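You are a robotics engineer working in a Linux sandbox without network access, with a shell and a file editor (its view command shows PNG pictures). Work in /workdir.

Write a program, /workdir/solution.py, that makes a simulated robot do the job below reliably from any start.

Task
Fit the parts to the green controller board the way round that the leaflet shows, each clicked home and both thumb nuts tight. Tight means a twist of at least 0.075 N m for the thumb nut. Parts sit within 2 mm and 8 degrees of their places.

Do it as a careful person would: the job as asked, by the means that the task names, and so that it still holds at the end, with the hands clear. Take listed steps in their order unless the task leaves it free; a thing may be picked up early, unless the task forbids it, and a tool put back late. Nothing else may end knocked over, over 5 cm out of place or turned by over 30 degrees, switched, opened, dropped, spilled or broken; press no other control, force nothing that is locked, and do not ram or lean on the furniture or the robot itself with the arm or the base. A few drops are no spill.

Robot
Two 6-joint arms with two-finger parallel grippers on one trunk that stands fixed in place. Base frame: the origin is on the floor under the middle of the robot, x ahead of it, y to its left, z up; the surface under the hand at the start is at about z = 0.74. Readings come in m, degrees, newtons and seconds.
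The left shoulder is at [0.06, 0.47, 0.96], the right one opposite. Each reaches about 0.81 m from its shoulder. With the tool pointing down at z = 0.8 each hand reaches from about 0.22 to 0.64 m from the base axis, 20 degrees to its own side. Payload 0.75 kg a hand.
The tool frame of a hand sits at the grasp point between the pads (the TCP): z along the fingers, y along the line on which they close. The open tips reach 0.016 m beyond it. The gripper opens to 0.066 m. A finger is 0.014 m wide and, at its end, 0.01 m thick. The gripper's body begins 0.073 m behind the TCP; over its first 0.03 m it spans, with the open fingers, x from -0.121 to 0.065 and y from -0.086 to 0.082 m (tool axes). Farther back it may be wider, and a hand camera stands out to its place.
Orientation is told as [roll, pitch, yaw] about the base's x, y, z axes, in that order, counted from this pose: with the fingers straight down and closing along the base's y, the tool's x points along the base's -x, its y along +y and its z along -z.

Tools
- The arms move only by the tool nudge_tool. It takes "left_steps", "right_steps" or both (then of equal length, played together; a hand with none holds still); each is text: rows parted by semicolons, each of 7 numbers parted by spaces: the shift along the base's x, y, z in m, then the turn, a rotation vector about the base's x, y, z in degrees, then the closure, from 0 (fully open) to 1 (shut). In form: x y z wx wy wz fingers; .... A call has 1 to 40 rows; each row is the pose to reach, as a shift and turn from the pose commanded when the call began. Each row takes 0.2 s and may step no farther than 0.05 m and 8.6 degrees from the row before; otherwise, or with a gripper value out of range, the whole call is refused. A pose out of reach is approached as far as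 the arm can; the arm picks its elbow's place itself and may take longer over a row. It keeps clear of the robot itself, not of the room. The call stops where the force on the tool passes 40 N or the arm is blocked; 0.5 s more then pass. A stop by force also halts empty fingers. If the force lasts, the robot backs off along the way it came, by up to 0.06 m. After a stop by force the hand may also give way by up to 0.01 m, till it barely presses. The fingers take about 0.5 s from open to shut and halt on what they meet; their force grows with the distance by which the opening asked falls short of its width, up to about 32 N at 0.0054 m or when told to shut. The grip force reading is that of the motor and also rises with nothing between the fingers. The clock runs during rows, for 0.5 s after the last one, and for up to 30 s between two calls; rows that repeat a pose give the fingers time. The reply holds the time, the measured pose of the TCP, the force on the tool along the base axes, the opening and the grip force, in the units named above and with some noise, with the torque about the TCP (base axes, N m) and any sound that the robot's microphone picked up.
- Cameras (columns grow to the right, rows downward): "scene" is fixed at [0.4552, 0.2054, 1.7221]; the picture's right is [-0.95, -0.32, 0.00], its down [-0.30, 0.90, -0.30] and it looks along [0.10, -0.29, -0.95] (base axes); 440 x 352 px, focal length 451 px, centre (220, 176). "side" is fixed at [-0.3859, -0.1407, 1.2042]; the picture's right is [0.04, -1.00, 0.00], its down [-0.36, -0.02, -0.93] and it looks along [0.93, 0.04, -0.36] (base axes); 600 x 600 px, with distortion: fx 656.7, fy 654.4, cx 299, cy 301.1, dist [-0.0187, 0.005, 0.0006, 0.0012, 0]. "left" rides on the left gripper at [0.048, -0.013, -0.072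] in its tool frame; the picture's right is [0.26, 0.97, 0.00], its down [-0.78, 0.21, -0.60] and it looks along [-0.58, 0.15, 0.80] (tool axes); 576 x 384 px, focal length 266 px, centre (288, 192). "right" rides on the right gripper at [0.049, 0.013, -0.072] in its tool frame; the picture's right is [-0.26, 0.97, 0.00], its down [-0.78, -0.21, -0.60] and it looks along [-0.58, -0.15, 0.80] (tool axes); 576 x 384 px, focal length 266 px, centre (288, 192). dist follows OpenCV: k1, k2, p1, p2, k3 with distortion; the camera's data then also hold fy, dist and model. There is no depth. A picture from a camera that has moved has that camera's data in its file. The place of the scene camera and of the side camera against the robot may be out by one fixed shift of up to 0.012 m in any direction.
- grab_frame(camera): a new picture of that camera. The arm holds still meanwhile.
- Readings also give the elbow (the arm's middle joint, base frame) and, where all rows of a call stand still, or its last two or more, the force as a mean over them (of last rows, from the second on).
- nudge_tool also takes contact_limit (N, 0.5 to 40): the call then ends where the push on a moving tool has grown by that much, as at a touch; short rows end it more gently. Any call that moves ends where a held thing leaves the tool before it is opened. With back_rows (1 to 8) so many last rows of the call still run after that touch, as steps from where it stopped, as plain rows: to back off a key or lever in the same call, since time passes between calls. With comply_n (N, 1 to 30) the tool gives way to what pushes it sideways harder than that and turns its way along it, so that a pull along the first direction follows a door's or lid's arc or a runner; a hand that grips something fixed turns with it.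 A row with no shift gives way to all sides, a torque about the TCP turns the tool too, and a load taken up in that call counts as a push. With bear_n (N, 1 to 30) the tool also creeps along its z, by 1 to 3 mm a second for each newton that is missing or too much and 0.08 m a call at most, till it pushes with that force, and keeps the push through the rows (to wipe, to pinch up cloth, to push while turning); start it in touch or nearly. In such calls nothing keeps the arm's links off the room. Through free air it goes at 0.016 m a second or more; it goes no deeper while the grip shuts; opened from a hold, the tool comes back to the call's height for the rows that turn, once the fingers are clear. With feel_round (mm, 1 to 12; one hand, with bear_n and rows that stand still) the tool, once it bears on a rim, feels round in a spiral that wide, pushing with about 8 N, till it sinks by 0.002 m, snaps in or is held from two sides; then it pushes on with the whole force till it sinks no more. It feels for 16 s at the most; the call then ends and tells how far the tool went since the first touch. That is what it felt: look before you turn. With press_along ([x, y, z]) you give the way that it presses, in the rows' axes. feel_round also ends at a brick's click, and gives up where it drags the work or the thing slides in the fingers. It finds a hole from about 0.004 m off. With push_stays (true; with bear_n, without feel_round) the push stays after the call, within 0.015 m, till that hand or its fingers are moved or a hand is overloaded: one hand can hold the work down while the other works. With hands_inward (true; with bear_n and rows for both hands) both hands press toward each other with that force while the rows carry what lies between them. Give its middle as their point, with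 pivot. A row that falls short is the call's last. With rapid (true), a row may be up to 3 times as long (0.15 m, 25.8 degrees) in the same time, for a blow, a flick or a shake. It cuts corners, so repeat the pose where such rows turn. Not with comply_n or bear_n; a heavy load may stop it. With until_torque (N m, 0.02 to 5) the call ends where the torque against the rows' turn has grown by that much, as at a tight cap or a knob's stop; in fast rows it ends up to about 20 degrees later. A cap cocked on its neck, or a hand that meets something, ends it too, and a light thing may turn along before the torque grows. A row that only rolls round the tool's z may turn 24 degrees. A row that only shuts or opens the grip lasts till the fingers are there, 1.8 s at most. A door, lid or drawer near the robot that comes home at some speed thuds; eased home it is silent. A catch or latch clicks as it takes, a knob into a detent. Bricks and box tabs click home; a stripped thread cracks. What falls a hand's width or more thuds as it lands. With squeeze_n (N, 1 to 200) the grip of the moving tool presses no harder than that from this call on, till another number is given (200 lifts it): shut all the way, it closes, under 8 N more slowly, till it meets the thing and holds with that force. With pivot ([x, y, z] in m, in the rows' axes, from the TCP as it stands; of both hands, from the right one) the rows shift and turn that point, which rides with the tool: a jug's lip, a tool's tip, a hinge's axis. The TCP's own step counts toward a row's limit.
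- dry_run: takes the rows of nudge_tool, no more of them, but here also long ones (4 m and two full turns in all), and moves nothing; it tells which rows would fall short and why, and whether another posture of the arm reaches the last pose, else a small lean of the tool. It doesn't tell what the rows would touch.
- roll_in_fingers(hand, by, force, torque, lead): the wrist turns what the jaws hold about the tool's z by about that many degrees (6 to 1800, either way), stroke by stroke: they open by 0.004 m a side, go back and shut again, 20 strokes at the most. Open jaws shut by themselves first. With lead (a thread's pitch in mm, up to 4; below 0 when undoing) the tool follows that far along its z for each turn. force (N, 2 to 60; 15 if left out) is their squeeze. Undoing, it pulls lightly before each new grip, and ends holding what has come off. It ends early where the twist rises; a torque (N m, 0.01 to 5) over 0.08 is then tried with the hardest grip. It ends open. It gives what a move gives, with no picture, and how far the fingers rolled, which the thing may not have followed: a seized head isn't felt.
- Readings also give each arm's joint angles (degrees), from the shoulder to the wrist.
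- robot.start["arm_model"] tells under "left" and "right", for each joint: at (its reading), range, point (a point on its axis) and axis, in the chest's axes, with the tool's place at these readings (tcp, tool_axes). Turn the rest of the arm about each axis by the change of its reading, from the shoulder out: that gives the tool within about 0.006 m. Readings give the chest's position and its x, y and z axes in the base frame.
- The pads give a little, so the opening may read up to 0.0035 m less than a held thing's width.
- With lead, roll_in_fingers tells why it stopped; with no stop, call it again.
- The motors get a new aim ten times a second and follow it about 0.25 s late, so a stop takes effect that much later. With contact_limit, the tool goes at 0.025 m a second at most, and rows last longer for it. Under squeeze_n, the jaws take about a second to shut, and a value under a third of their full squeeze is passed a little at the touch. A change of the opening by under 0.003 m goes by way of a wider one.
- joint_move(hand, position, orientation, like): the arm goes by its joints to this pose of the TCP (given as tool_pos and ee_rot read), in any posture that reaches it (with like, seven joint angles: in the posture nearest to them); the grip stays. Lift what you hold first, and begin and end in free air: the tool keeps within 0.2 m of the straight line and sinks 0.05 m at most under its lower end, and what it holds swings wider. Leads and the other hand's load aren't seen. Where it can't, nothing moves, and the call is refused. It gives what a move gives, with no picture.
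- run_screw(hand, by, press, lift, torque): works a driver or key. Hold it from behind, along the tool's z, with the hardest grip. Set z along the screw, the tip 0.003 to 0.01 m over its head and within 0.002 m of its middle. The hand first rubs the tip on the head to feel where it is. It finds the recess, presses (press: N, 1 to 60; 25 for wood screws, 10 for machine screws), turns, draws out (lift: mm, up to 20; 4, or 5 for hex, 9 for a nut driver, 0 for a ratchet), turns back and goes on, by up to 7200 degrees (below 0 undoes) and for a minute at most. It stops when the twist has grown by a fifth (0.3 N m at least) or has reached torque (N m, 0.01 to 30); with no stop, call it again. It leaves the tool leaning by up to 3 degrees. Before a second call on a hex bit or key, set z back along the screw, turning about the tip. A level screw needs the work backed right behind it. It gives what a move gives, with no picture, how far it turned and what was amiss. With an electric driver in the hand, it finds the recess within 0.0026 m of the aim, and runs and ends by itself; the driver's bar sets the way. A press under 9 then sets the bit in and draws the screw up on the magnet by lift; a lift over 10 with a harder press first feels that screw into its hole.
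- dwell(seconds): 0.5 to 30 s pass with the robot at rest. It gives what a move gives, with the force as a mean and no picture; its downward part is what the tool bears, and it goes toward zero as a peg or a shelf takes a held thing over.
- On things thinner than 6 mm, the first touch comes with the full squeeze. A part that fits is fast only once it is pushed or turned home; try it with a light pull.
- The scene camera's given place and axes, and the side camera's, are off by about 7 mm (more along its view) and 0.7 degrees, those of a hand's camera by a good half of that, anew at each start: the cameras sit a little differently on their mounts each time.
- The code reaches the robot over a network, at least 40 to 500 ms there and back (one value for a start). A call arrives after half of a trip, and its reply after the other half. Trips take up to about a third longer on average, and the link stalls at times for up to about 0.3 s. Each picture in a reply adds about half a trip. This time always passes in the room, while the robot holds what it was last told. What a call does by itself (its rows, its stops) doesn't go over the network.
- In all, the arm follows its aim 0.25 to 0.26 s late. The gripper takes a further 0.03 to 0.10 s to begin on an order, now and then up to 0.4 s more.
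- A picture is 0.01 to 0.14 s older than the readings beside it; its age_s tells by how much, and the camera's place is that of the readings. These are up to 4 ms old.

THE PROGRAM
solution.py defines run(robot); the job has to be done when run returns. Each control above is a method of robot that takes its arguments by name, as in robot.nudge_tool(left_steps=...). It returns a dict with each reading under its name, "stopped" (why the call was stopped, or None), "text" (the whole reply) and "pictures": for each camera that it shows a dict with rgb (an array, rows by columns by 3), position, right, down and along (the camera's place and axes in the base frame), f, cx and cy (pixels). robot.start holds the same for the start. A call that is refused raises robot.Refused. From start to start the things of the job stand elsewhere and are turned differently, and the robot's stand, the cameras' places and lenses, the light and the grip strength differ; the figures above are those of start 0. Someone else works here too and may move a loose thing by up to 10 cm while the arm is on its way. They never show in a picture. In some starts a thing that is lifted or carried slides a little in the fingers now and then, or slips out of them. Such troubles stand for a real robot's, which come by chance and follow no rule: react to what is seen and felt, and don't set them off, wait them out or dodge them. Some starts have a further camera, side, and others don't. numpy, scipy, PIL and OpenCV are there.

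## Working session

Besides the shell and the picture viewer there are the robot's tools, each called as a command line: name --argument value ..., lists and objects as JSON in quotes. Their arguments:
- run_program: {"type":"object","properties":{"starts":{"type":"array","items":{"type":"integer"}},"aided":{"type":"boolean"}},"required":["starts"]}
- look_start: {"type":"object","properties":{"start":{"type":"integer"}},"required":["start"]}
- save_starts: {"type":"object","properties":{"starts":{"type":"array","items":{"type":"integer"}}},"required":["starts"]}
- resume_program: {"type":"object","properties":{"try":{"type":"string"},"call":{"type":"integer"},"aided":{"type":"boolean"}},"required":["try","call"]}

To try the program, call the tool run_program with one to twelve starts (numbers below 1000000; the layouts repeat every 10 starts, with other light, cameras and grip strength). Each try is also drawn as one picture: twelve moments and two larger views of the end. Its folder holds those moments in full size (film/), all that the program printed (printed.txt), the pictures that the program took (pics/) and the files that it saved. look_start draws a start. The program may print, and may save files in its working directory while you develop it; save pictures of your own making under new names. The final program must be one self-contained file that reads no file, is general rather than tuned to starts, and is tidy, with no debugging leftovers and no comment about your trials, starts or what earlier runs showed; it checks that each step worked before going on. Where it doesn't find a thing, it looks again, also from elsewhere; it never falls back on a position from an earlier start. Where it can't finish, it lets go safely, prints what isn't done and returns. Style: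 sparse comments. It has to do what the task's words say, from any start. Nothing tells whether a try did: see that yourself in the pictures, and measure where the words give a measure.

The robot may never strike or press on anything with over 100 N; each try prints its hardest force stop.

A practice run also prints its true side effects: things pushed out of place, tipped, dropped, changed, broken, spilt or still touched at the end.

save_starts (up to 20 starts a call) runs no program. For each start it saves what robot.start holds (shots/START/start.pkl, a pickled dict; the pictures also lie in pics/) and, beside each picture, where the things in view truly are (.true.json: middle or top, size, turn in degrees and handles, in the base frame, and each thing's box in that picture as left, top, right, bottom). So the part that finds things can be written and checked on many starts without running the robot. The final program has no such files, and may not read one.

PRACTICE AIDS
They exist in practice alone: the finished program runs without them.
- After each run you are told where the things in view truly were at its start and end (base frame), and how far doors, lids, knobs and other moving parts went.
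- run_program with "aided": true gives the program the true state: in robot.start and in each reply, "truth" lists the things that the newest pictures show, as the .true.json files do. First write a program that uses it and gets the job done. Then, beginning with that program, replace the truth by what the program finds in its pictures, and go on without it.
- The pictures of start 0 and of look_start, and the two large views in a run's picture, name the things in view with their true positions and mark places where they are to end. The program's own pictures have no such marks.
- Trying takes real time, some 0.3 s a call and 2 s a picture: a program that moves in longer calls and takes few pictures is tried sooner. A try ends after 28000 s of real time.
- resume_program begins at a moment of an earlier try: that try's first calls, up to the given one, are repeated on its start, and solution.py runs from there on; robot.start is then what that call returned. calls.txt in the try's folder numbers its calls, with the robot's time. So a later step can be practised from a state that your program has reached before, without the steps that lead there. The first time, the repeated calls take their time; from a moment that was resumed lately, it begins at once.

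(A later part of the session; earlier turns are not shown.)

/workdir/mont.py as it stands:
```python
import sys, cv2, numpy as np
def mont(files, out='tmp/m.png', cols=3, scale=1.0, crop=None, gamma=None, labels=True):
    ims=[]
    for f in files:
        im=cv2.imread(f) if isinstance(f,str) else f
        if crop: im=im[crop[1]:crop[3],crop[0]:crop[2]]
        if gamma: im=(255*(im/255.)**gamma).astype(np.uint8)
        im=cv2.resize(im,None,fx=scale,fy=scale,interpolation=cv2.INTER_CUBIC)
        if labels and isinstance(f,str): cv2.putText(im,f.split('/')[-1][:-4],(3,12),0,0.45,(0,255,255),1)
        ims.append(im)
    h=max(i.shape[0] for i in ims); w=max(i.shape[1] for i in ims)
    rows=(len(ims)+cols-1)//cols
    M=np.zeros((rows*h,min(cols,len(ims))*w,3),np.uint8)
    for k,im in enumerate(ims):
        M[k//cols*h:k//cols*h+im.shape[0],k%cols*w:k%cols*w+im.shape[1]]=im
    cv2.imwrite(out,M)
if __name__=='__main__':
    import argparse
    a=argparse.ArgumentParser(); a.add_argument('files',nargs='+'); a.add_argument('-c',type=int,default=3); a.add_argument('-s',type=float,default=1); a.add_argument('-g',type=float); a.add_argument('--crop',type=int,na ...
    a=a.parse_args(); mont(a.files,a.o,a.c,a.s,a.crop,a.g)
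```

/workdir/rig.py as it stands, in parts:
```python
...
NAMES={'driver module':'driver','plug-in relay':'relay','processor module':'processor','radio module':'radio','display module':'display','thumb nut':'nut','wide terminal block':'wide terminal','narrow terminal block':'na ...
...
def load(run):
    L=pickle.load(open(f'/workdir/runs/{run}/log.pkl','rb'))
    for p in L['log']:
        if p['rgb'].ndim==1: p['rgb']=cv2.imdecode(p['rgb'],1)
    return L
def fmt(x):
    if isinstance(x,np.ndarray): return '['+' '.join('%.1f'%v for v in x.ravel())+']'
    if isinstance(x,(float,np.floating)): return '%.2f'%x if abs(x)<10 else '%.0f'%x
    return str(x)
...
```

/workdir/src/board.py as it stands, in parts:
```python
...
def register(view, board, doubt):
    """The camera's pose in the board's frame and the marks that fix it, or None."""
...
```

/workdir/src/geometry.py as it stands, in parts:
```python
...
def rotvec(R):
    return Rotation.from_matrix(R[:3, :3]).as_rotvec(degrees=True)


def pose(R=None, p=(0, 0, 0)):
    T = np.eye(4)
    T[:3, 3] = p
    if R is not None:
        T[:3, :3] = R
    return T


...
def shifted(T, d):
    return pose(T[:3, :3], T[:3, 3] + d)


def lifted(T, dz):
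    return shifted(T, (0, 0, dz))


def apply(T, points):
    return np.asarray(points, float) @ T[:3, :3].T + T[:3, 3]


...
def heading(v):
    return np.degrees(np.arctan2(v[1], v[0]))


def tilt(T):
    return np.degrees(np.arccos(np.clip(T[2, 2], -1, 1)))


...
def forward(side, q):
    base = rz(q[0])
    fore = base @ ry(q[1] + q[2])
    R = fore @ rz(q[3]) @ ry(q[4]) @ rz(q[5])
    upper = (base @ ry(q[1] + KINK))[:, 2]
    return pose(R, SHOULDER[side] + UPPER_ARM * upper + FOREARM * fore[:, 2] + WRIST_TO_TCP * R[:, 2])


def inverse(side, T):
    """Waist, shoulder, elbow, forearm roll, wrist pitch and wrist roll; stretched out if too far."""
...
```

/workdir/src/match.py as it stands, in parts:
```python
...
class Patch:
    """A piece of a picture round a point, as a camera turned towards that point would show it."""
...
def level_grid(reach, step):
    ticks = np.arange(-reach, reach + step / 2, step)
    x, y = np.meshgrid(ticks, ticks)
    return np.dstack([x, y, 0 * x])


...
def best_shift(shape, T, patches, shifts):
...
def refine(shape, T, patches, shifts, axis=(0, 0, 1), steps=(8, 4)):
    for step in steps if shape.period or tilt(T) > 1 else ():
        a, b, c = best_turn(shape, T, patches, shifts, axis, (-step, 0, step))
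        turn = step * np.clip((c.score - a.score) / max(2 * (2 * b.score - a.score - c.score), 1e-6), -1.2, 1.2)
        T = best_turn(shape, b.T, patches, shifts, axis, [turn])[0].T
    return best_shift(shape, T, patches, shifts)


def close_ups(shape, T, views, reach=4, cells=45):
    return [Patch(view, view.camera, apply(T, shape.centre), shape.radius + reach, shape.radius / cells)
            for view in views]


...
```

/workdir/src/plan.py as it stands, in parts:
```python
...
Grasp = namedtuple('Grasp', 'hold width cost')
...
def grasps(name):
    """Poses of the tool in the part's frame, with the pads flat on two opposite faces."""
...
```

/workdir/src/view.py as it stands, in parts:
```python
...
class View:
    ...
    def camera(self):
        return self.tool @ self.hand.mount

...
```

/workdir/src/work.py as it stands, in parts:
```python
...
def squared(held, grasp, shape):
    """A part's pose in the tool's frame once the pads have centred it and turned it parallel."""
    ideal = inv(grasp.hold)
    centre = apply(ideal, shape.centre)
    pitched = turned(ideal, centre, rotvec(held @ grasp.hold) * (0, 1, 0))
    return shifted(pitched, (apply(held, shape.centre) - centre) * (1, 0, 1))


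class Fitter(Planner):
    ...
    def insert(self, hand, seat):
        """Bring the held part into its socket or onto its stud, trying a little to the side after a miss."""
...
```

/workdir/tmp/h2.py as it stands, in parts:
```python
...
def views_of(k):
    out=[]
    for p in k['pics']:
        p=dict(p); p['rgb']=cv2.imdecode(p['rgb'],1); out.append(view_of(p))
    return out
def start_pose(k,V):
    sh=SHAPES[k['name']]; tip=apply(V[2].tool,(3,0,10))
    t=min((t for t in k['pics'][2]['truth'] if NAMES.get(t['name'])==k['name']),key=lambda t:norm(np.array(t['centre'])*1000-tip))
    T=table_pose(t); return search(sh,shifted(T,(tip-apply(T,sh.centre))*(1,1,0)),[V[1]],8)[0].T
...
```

```bash
cd /workdir; cat > tmp/h6.py <<'E'
import sys; sys.path.insert(0,'/workdir/tmp')
from h2 import *
BT=pickle.load(open('/workdir/tmp/btrue.pkl','rb'))
rows=[]
for k in K:
    if len(k['pics'])<5 or k['pics'][0]['cam']!=k['pics'][1]['cam'] or k['pics'][1]['cam']!=k['main']: continue
    V=views_of(k); name=k['name']; sh=SHAPES[name]; B=k['board']
    if norm(apply(inv(B),V[4].tool[:3,3])[:2]/(110,68),np.inf)>1: continue
    T=lifted(start_pose(k,V),0.5)   # logged calibrations have the board top at 762.5
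    T=refine(sh,T,close_ups(sh,T,V[:3]),level_grid(3,0.1),steps=(3,)).T
    ps=np.array([best_shift(sh,T,close_ups(sh,T,[v]),level_grid(4,0.1)).T[:3,3]-T[:3,3] for v in V[:3]])
    ss=np.array([(lambda d:d/d[2])(v.camera[:3,3]-apply(T,sh.centre)) for v in V[:3]])
    c=[c for c in k['calls'] if c['tag'].startswith('shut')][0]; r=c['reply']; side=k['main']
    tool=V[3].hand and forward(side,inverse(side,pose(Rotation.from_euler('xyz',r[side+'_ee_rot'],degrees=True).as_matrix()@DOWN,np.array(r[side+'_tool_pos'])*1000))+V[3].hand.offsets)
    g=min(((g,a) for g in grasps(name) for a in (range(0,360,sh.period) if sh.period else [heading((inv(T)@V[2].tool)[:3,1])-90])),key=lambda ga:norm(rotvec(inv(T@pose(rz(ga[1]))@ga[0].hold)@V[2].tool)))
    T=T@pose(rz(g[1])); g=g[0]
    marks=register(V[4],B,2); cam=marks[0] if marks else inv(B)@V[4].camera
    t=max((t for t in k['pics'][4]['truth'] if NAMES.get(t['name'])==name),key=lambda t:t['centre'][2])
    true=apply(inv(BT[int(k['run'][-1])]),np.array(t['centre'])*1000)
    mount=V[3].hand.mount
    # image position of the held part, as a ray in the tool frame
    fits=[]
    for v in V[3:5]:
        H0=squared(inv(tool)@T,g,sh); c0=apply(H0,sh.centre); los=c0-mount[:3,3]; los/=norm(los); a=np.cross((0,1,0),los); a/=norm(a)
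        grid=level_grid(4,0.1); m=best_shift(sh,H0,[Patch(v,mount,c0,sh.radius+6,sh.radius/45)],grid[...,:1]*a+grid[...,1:2]*np.array([0,1,0])*0.4)
        fits.append((apply(m.T,sh.centre),m.share))
    rows.append(dict(run=k['run'],name=name,T=T,ps=ps,ss=ss,tool=tool,down=V[2].tool,g=g,cam=cam,reg=bool(marks),true=true,mount=mount,fits=fits))
pickle.dump([{**r,'g':tuple(r['g'])} for r in rows],open('/workdir/tmp/rows.pkl','wb')); print(len(rows))
E
python tmp/h6.py; cat > tmp/h7.py <<'E'
import sys; sys.path.insert(0,'/workdir')
from vis import *
from work import *
rows=pickle.load(open('/workdir/tmp/rows.pkl','rb'))
def est(r,sig=(0.45,0.35,0.2),sz=1.0,mode='perp',pic=0,usey=False):
    sh=SHAPES[r['name']]; g=Grasp(*r['g'])
    A=np.vstack([np.c_[np.eye(2),-s[:2]]/w for s,w in zip(r['ss'],sig)]+[[0,0,1/sz]]); b=np.r_[np.concatenate([p[:2]/w for p,w in zip(r['ps'],sig)]),0]
    x=np.linalg.lstsq(A,b,rcond=None)[0]
    T=shifted(r['T'],x); H=squared(inv(r['tool'])@T,g,sh); c=apply(H,sh.centre); o=r['mount'][:3,3]
    f=r['fits'][pic][0]; los=(f-o)*(1,0,1); los/=norm(los); n=np.cross((0,1,0),los)
    if mode!='none':
        way={'perp':n,'level':r['tool'][2,:3]@ry(90)*(1,0,1),'vert':r['tool'][2,:3]*(1,0,1)}[mode]
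        c=c+way*((f-c)@n)/(way@n)
    if usey: c[1]=(o+(f-o)*((c-o)@los)/((f-o)@los))[1]
    W=r['cam']@inv(r['mount']); e=apply(W,c)-r['true']
    ax=W[:3,1]*(1,1,0); ax/=norm(ax); ex=np.cross(ax,(0,0,1)); ex*=np.sign(ex@W[:3,0])
    return np.array([e@ex,e@ax,e[2]]),x[2]
def stats(**k):
    E=np.array([est(r,**k)[0] for r in rows if r['reg']]); ok=np.abs(E[:,2])<2.2
    print(k,ok.sum(),'mean',E[ok].mean(0),'rms',np.sqrt((E[ok]**2).mean(0)),'max',np.abs(E[ok]).max(0))
for sz in (0.01,0.5,1,2):
    for mode in ('none','perp','level','vert'): stats(sz=sz,mode=mode)
stats(usey=True); stats(pic=1); stats(pic=1,usey=True); stats(sig=(.3,.3,.3)); stats(sig=(.2,.4,.4))
for r in rows: e,z=est(r); print(r['run'][1:3],r['run'][-2:],r['name'][:5],'%d'%((180-tilt(r['g'][0]))*np.sign(r['g'][0][2,0]+1e-9)*-1),int(r['reg']),fmt(e),'dz %.1f'%z,'| y %.1f'%est(r,usey=True)[0][1],end='\n' if rows.index.__self__ and (id(r)%1==0) else ' ')
E
python tmp/h7.py
```

```text
66
{'sz': 0.01, 'mode': 'none'} 51 mean [0.07 0.01 0.34] rms [0.96 0.43 0.61] max [2.59 1.07 1.41]
{'sz': 0.01, 'mode': 'perp'} 51 mean [0.18 0.01 0.3 ] rms [0.8  0.43 0.67] max [3.48 1.07 1.49]
{'sz': 0.01, 'mode': 'level'} 51 mean [0.19 0.01 0.34] rms [0.88 0.43 0.61] max [4.44 1.07 1.41]
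{'sz': 0.01, 'mode': 'vert'} 44 mean [ 0.05 -0.05  0.28] rms [0.82 0.42 0.98] max [2.43 1.07 2.12]
{'sz': 0.5, 'mode': 'none'} 51 mean [0.05 0.01 0.3 ] rms [0.92 0.43 0.53] max [2.61 1.07 1.22]
{'sz': 0.5, 'mode': 'perp'} 51 mean [0.15 0.01 0.27] rms [0.75 0.43 0.59] max [3.48 1.07 1.4 ]
{'sz': 0.5, 'mode': 'level'} 51 mean [0.16 0.01 0.3 ] rms [0.85 0.43 0.53] max [4.45 1.07 1.22]
{'sz': 0.5, 'mode': 'vert'} 46 mean [-0.02 -0.02  0.23] rms [0.79 0.41 1.02] max [1.89 1.07 2.19]
{'sz': 1, 'mode': 'none'} 52 mean [0.03 0.01 0.31] rms [0.91 0.43 0.59] max [2.64 1.07 1.96]
{'sz': 1, 'mode': 'perp'} 52 mean [0.13 0.01 0.29] rms [0.74 0.43 0.64] max [3.48 1.07 1.95]
{'sz': 1, 'mode': 'level'} 52 mean [0.13 0.01 0.31] rms [0.84 0.43 0.59] max [4.45 1.07 1.96]
{'sz': 1, 'mode': 'vert'} 46 mean [-0.03 -0.02  0.22] rms [0.77 0.41 0.98] max [1.57 1.07 2.13]
{'sz': 2, 'mode': 'none'} 52 mean [0.03 0.01 0.32] rms [0.93 0.43 0.66] max [2.69 1.07 1.66]
{'sz': 2, 'mode': 'perp'} 52 mean [0.13 0.01 0.29] rms [0.77 0.43 0.7 ] max [3.48 1.07 1.83]
{'sz': 2, 'mode': 'level'} 52 mean [0.13 0.01 0.32] rms [0.87 0.43 0.66] max [4.45 1.07 1.66]
{'sz': 2, 'mode': 'vert'} 45 mean [-0.05 -0.03  0.18] rms [0.79 0.41 0.93] max [1.45 1.07 2.16]
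{'usey': True} 52 mean [0.13 0.05 0.29] rms [0.74 0.53 0.64] max [3.48 1.7  1.95]
{'pic': 1} 54 mean [0.1  0.   0.39] rms [0.57 0.42 0.71] max [1.66 1.07 2.12]
{'pic': 1, 'usey': True} 54 mean [0.1  0.04 0.39] rms [0.57 0.45 0.71] max [1.66 1.22 2.12]
{'sig': (0.3, 0.3, 0.3)} 52 mean [0.14 0.01 0.3 ] rms [0.77 0.43 0.67] max [3.64 1.07 1.98]
{'sig': (0.2, 0.4, 0.4)} 52 mean [0.14 0.01 0.3 ] rms [0.78 0.43 0.68] max [3.72 1.07 1.99]
25 32 drive 11 0 [1.3 -0.6 -0.6] dz -0.1 | y -0.5
25 32 drive 30 1 [-0.9 -0.7 0.5] dz -0.3 | y -0.8
25 32 drive 3 1 [0.5 1.0 -0.0] dz 0.2 | y 0.9
25 32 relay 0 1 [-0.3 -0.4 2.0] dz -0.4 | y -0.6
25 32 relay 0 1 [0.8 -0.1 0.7] dz 0.5 | y -0.2
25 32 proce 3 0 [-0.1 -0.3 0.3] dz -0.1 | y -0.5
25 32 radio -11 1 [-0.2 -0.1 0.1] dz 0.0 | y -0.0
25 32 displ 0 1 [1.1 0.0 0.6] dz -0.3 | y 0.1
25 32 wide  3 1 [-0.2 -0.3 0.3] dz -0.3 | y -0.3
25 32 narro 0 1 [0.0 -0.1 0.3] dz -0.1 | y -0.1
25 32 knob 3 1 [3.5 0.1 -0.8] dz 0.0 | y 1.7
25 33 drive 6 1 [-0.4 -0.2 0.6] dz -0.1 | y -0.4
25 33 drive 24 1 [0.0 0.2 0.5] dz -0.1 | y 0.0
25 33 drive 0 1 [0.1 0.3 -0.2] dz 0.3 | y 0.5
25 33 relay 3 1 [0.3 -0.0 0.1] dz 0.3 | y -0.4
25 33 proce 0 0 [0.6 0.6 0.8] dz 0.7 | y 0.7
25 33 radio 11 1 [-0.5 0.1 0.0] dz -0.6 | y 0.2
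25 33 displ 0 1 [0.4 0.4 -0.1] dz 0.1 | y 0.4
25 33 wide  3 1 [-1.0 0.4 0.2] dz -0.6 | y 0.3
25 33 narro 0 1 [-0.7 0.2 -0.2] dz -0.1 | y 0.2
25 33 fuse -6 1 [-0.2 0.6 -0.5] dz -0.0 | y 0.6
25 35 drive 0 1 [-0.4 -0.1 2.7] dz -0.1 | y 0.2
25 35 drive 0 1 [0.0 -0.6 0.2] dz 0.4 | y -0.3
25 35 drive -6 1 [1.1 -0.1 0.7] dz 0.2 | y -0.3
25 35 relay 30 0 [0.9 -0.9 0.5] dz -0.7 | y -0.6
25 36 drive -18 1 [-0.2 0.5 0.2] dz -0.6 | y 0.4
25 36 drive -11 1 [-0.0 -0.1 0.0] dz -0.2 | y 0.1
25 36 relay -6 1 [0.8 0.3 0.5] dz -0.5 | y 0.3
25 36 relay -6 1 [-0.0 0.2 0.4] dz -0.0 | y 0.3
25 36 proce 30 0 [0.3 -0.3 -0.1] dz -0.5 | y -0.4
25 36 radio -11 1 [-0.4 0.5 -0.4] dz -0.2 | y 0.6
25 36 displ 0 1 [0.3 -0.5 -0.1] dz -0.7 | y -0.5
25 36 narro 18 0 [0.0 -0.2 0.1] dz -0.7 | y -0.1
25 36 fuse -6 1 [-0.8 -0.0 0.0] dz -0.3 | y -0.2
25 36 knob 3 1 [-0.1 0.2 0.2] dz -0.8 | y 0.7
25 37 drive 0 1 [0.8 -0.8 1.6] dz 0.3 | y -0.9
25 37 drive 0 1 [-0.5 -0.2 -0.3] dz 1.0 | y 0.1
25 37 drive 3 1 [-0.6 0.5 0.8] dz 0.3 | y 0.5
25 37 relay 11 1 [-0.5 0.2 -0.1] dz -0.3 | y 0.2
25 37 relay 18 1 [1.2 -0.4 0.3] dz -1.2 | y -0.3
25 38 drive 24 0 [2.4 -0.1 2.6] dz 1.8 | y 0.3
25 38 drive 30 1 [-0.7 0.1 1.0] dz -0.3 | y 0.1
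25 38 drive 0 1 [-0.1 -0.3 1.0] dz 0.3 | y -0.2
25 38 relay 0 1 [0.6 -0.6 1.0] dz 0.3 | y -0.6
25 38 relay -6 1 [-0.0 0.4 -0.4] dz 0.3 | y 0.4
25 38 proce 3 0 [-0.3 0.3 1.1] dz 0.3 | y 0.3
25 38 radio 0 1 [0.7 0.7 1.1] dz -0.1 | y 0.9
25 38 displ 0 1 [0.6 0.2 0.3] dz 0.1 | y 0.3
25 38 wide  11 1 [1.2 0.3 1.5] dz 0.3 | y 0.4
25 38 narro 41 1 [0.9 0.6 -0.2] dz 0.0 | y 0.5
25 38 fuse 3 1 [-0.1 -0.1 0.3] dz -0.0 | y -0.3
25 38 knob 3 1 [-0.0 0.2 1.3] dz 0.8 | y -0.1
28 32 relay 0 1 [-0.2 -0.8 -0.4] dz 0.0 | y -0.9
28 32 relay 0 1 [0.5 -0.2 2.4] dz -0.0 | y -0.5
28 32 displ 0 1 [0.2 -0.1 -0.6] dz 0.0 | y -0.1
28 32 nut 0 1 [0.3 0.1 0.4] dz 0.4 | y 0.3
28 32 nut 0 0 [0.6 0.3 -0.0] dz 0.3 | y 0.4
28 35 relay 30 1 [0.2 -1.1 0.4] dz 0.3 | y -0.9
28 35 relay -18 1 [-0.3 0.7 -0.5] dz -0.2 | y 1.1
28 35 displ 0 0 [-0.0 -0.3 -0.0] dz -0.6 | y -0.3
28 35 nut 0 1 [-0.7 -0.3 0.2] dz -0.1 | y -0.2
28 35 nut -6 0 [0.2 0.5 0.1] dz -0.2 | y 0.9
28 37 relay 11 1 [-0.2 -0.2 -0.2] dz -0.1 | y 0.0
28 37 relay 18 1 [0.7 -0.5 0.2] dz -1.4 | y -0.5
28 37 displ 0 0 [-0.8 0.1 -2.3] dz 1.0 | y 0.4
28 37 nut 0 1 [0.6 -0.2 0.3] dz 0.3 | y -0.3
```

```bash
cd /workdir; cat > tmp/h8.py <<'E'
import sys; sys.path.insert(0,'/workdir')
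from vis import *
from work import *
rows=pickle.load(open('/workdir/tmp/rows.pkl','rb'))
def est(r,sig=(0.45,0.35,0.2),sz=1.0,thr=0.6,w=1.0,g1=1.0,ref=1):
    sh=SHAPES[r['name']]; g=Grasp(*r['g'])
    A=np.vstack([np.c_[np.eye(2),-s[:2]]/w_ for s,w_ in zip(r['ss'],sig)]+[[0,0,1/sz]]); b=np.r_[np.concatenate([p[:2]/w_ for p,w_ in zip(r['ps'],sig)]),0]
    x=np.linalg.lstsq(A,b,rcond=None)[0]
    T=shifted(r['T'],x); H=squared(inv(r['tool'])@T,g,sh); c=apply(H,sh.centre); o=r['mount'][:3,3]
    los=(c-o)*(1,0,1); los/=norm(los); n=np.cross((0,1,0),los); down=-r['tool'][2,:3]*(1,0,1)
    d1,d2=[(f[0]-c)@n for f in r['fits']]
    k=down@n; s=(d2-ref*d1)/k
    slide=min(s,6) if s>0 and abs(s*k)>thr else 0
    c=c+down*slide+n*g1*(d1*ref+(d2-ref*d1-slide*k)*w)
    W=r['cam']@inv(r['mount']); e=apply(W,c)-r['true']
    ax=W[:3,1]*(1,1,0); ax/=norm(ax); ex=np.cross(ax,(0,0,1)); ex*=np.sign(ex@W[:3,0])
    return np.array([e@ex,e@ax,e[2]]),(d1,d2,k,slide)
def stats(**k):
    E=np.array([est(r,**k)[0] for r in rows if r['reg']])
    print(k,'mean',E.mean(0),'rms',np.sqrt((E**2).mean(0)),'max',np.abs(E).max(0))
for thr in (0.4,0.7,1,9):
    for w in (0.6,1): stats(thr=thr,w=w)
for thr in (0.7,1,1.3): stats(thr=thr,ref=0)
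for g1 in (0.6,0.8): stats(thr=9,g1=g1); stats(thr=.7,g1=g1); stats(thr=1.1,g1=g1,ref=0)
stats(thr=9,sz=.01);stats(thr=9,sz=.6)
for r in rows:
    e,d=est(r,thr=9); e0=est(r,thr=9,g1=0)[0]
    if abs(e[0])>0.9 or abs(e0[2])>1.2 or abs(d[1]-d[0])>.7: print(r['run'][1:3],r['run'][-2:],r['name'][:5],int(r['reg']),'after',fmt(e),'before',fmt(e0),fmt(np.array(d)),fmt(np.array([f[1]*10 for f in r['fits']])))
E
python tmp/h8.py
```

```text
{'thr': 0.4, 'w': 0.6} mean [0.07 0.   0.23] rms [0.56 0.42 0.59] max [1.44 1.07 1.61]
{'thr': 0.4, 'w': 1} mean [0.03 0.   0.25] rms [0.51 0.42 0.6 ] max [1.1  1.07 1.63]
{'thr': 0.7, 'w': 0.6} mean [0.07 0.   0.24] rms [0.56 0.42 0.58] max [1.44 1.07 1.61]
{'thr': 0.7, 'w': 1} mean [0.04 0.   0.26] rms [0.51 0.42 0.6 ] max [1.1  1.07 1.63]
{'thr': 1, 'w': 0.6} mean [0.07 0.   0.24] rms [0.56 0.42 0.58] max [1.44 1.07 1.61]
{'thr': 1, 'w': 1} mean [0.04 0.   0.26] rms [0.51 0.42 0.6 ] max [1.1  1.07 1.63]
{'thr': 9, 'w': 0.6} mean [0.11 0.   0.37] rms [0.58 0.42 0.73] max [1.44 1.07 2.31]
{'thr': 9, 'w': 1} mean [0.1  0.   0.38] rms [0.57 0.42 0.71] max [1.65 1.07 2.08]
{'thr': 0.7, 'ref': 0} mean [-0.05 -0.    0.01] rms [0.66 0.42 1.19] max [1.67 1.07 5.26]
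{'thr': 1, 'ref': 0} mean [-0.02 -0.    0.08] rms [0.66 0.42 1.21] max [1.67 1.07 5.26]
{'thr': 1.3, 'ref': 0} mean [ 0.02 -0.    0.2 ] rms [0.62 0.42 0.96] max [1.67 1.07 5.25]
{'thr': 9, 'g1': 0.6} mean [0.07 0.   0.39] rms [0.66 0.42 0.72] max [1.56 1.07 2.5 ]
{'thr': 0.7, 'g1': 0.6} mean [0.03 0.   0.26] rms [0.65 0.42 0.56] max [1.56 1.07 1.53]
{'thr': 1.1, 'g1': 0.6, 'ref': 0} mean [-0.01 -0.    0.06] rms [0.74 0.42 1.2 ] max [1.67 1.07 5.26]
{'thr': 9, 'g1': 0.8} mean [0.09 0.   0.39] rms [0.61 0.42 0.71] max [1.48 1.07 2.29]
{'thr': 0.7, 'g1': 0.8} mean [0.04 0.   0.26] rms [0.58 0.42 0.58] max [1.2  1.07 1.58]
{'thr': 1.1, 'g1': 0.8, 'ref': 0} mean [-0.01 -0.    0.07] rms [0.7  0.42 1.21] max [1.67 1.07 5.26]
{'thr': 9, 'sz': 0.01} mean [0.15 0.   0.44] rms [0.61 0.42 0.83] max [1.69 1.07 2.21]
{'thr': 9, 'sz': 0.6} mean [0.11 0.   0.4 ] rms [0.57 0.42 0.73] max [1.66 1.07 2.15]
25 32 drive 0 after [1.3 -0.6 -0.7] before [1.4 -0.6 -0.7] [-0.2 -0.1 0.6 0.0] [4.3 4.6]
25 32 relay 1 after [0.9 -0.4 1.4] before [-0.3 -0.4 2.0] [0.0 1.3 0.4 0.0] [7.5 8.0]
25 32 knob 1 after [0.1 0.1 0.9] before [0.0 0.1 1.0] [3.9 0.1 0.5 0.0] [3.2 5.7]
25 33 wide  1 after [-1.0 0.4 0.2] before [-1.1 0.4 0.2] [0.1 0.1 0.5 0.0] [7.2 7.9]
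25 35 drive 1 after [0.6 -0.1 2.1] before [-1.2 -0.1 3.1] [1.0 2.1 0.5 0.0] [4.7 5.2]
25 37 drive 1 after [0.7 -0.8 1.6] before [1.2 -0.8 1.4] [-0.4 -0.5 0.4 0.0] [4.5 4.9]
25 37 drive 1 after [-0.6 0.5 0.8] before [-1.5 0.5 1.2] [1.1 1.0 0.4 0.0] [5.2 4.8]
25 38 drive 0 after [2.4 -0.1 2.6] before [3.1 -0.1 1.7] [-1.1 -1.1 0.8 0.0] [5.1 6.2]
25 38 wide  1 after [1.1 0.3 1.5] before [1.3 0.3 1.4] [-0.1 -0.2 0.6 0.0] [6.9 6.6]
28 32 relay 1 after [1.7 -0.2 1.8] before [0.8 -0.2 2.3] [-0.3 1.0 0.4 0.0] [7.4 6.8]
28 32 nut 0 after [1.1 0.3 -0.3] before [1.0 0.3 -0.2] [-0.4 0.1 0.4 0.0] [4.8 4.1]
28 35 nut 1 after [-1.0 -0.3 0.3] before [-1.4 -0.3 0.6] [0.8 0.5 0.5 0.0] [5.8 5.1]
28 37 displ 0 after [-0.7 0.1 -2.4] before [-2.4 0.1 -1.6] [1.7 1.8 0.4 0.0] [7.7 7.1]
```

```bash
cd /workdir; ls; ls src tmp | head -120; wc -l src/*.py
```

```text
__pycache__
bmap.py
bmap2.py
bmap3.py
bmap4.py
bmap5.py
calib.py
carve.py
crops.py
dev.py
fing.py
fing2.py
mont.py
pdata.py
pics
plot.py
pshow.py
rig.py
runs
sh2.py
shots
show.py
solution.py
src
start0
tmp
vis.py
xh.py
src:
__pycache__
board.py
geometry.py
hand.py
match.py
plan.py
scene.py
shapes.py
survey.py
view.py
work.py

tmp:
a.txt
b.txt
b1.py
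b2.py
bposes.pkl
btrue.pkl
bviews.pkl
bviews2.pkl
close.pkl
d1.py
d1.txt
d2.py
d3.py
d4.py
d5.py
d6.py
d7.py
d8.py
e1.py
e2.py
e3.py
e4.py
f1.py
f2.py
fing.pkl
fr.py
fr2.py
fr3.py
g1.py
g2.py
g3.py
g4.py
h1.py
h2.py
h3.py
h4.py
h5.py
h6.py
h7.py
h8.py
jt.py
k.py
l1.py
lay.py
m.png
m1.py
m2.png
mosaic.npy
p1.py
picks.pkl
pviews.pkl
pviews2.pkl
pviews_old.pkl
rows.pkl
sol_full.py
sol_res.py
sol_sub.py
sum.py
v1.py
vias.npy
  219 src/board.py
  121 src/geometry.py
  182 src/hand.py
  122 src/match.py
  125 src/plan.py
  143 src/scene.py
   96 src/shapes.py
  210 src/survey.py
   87 src/view.py
  334 src/work.py
 1639 total
```

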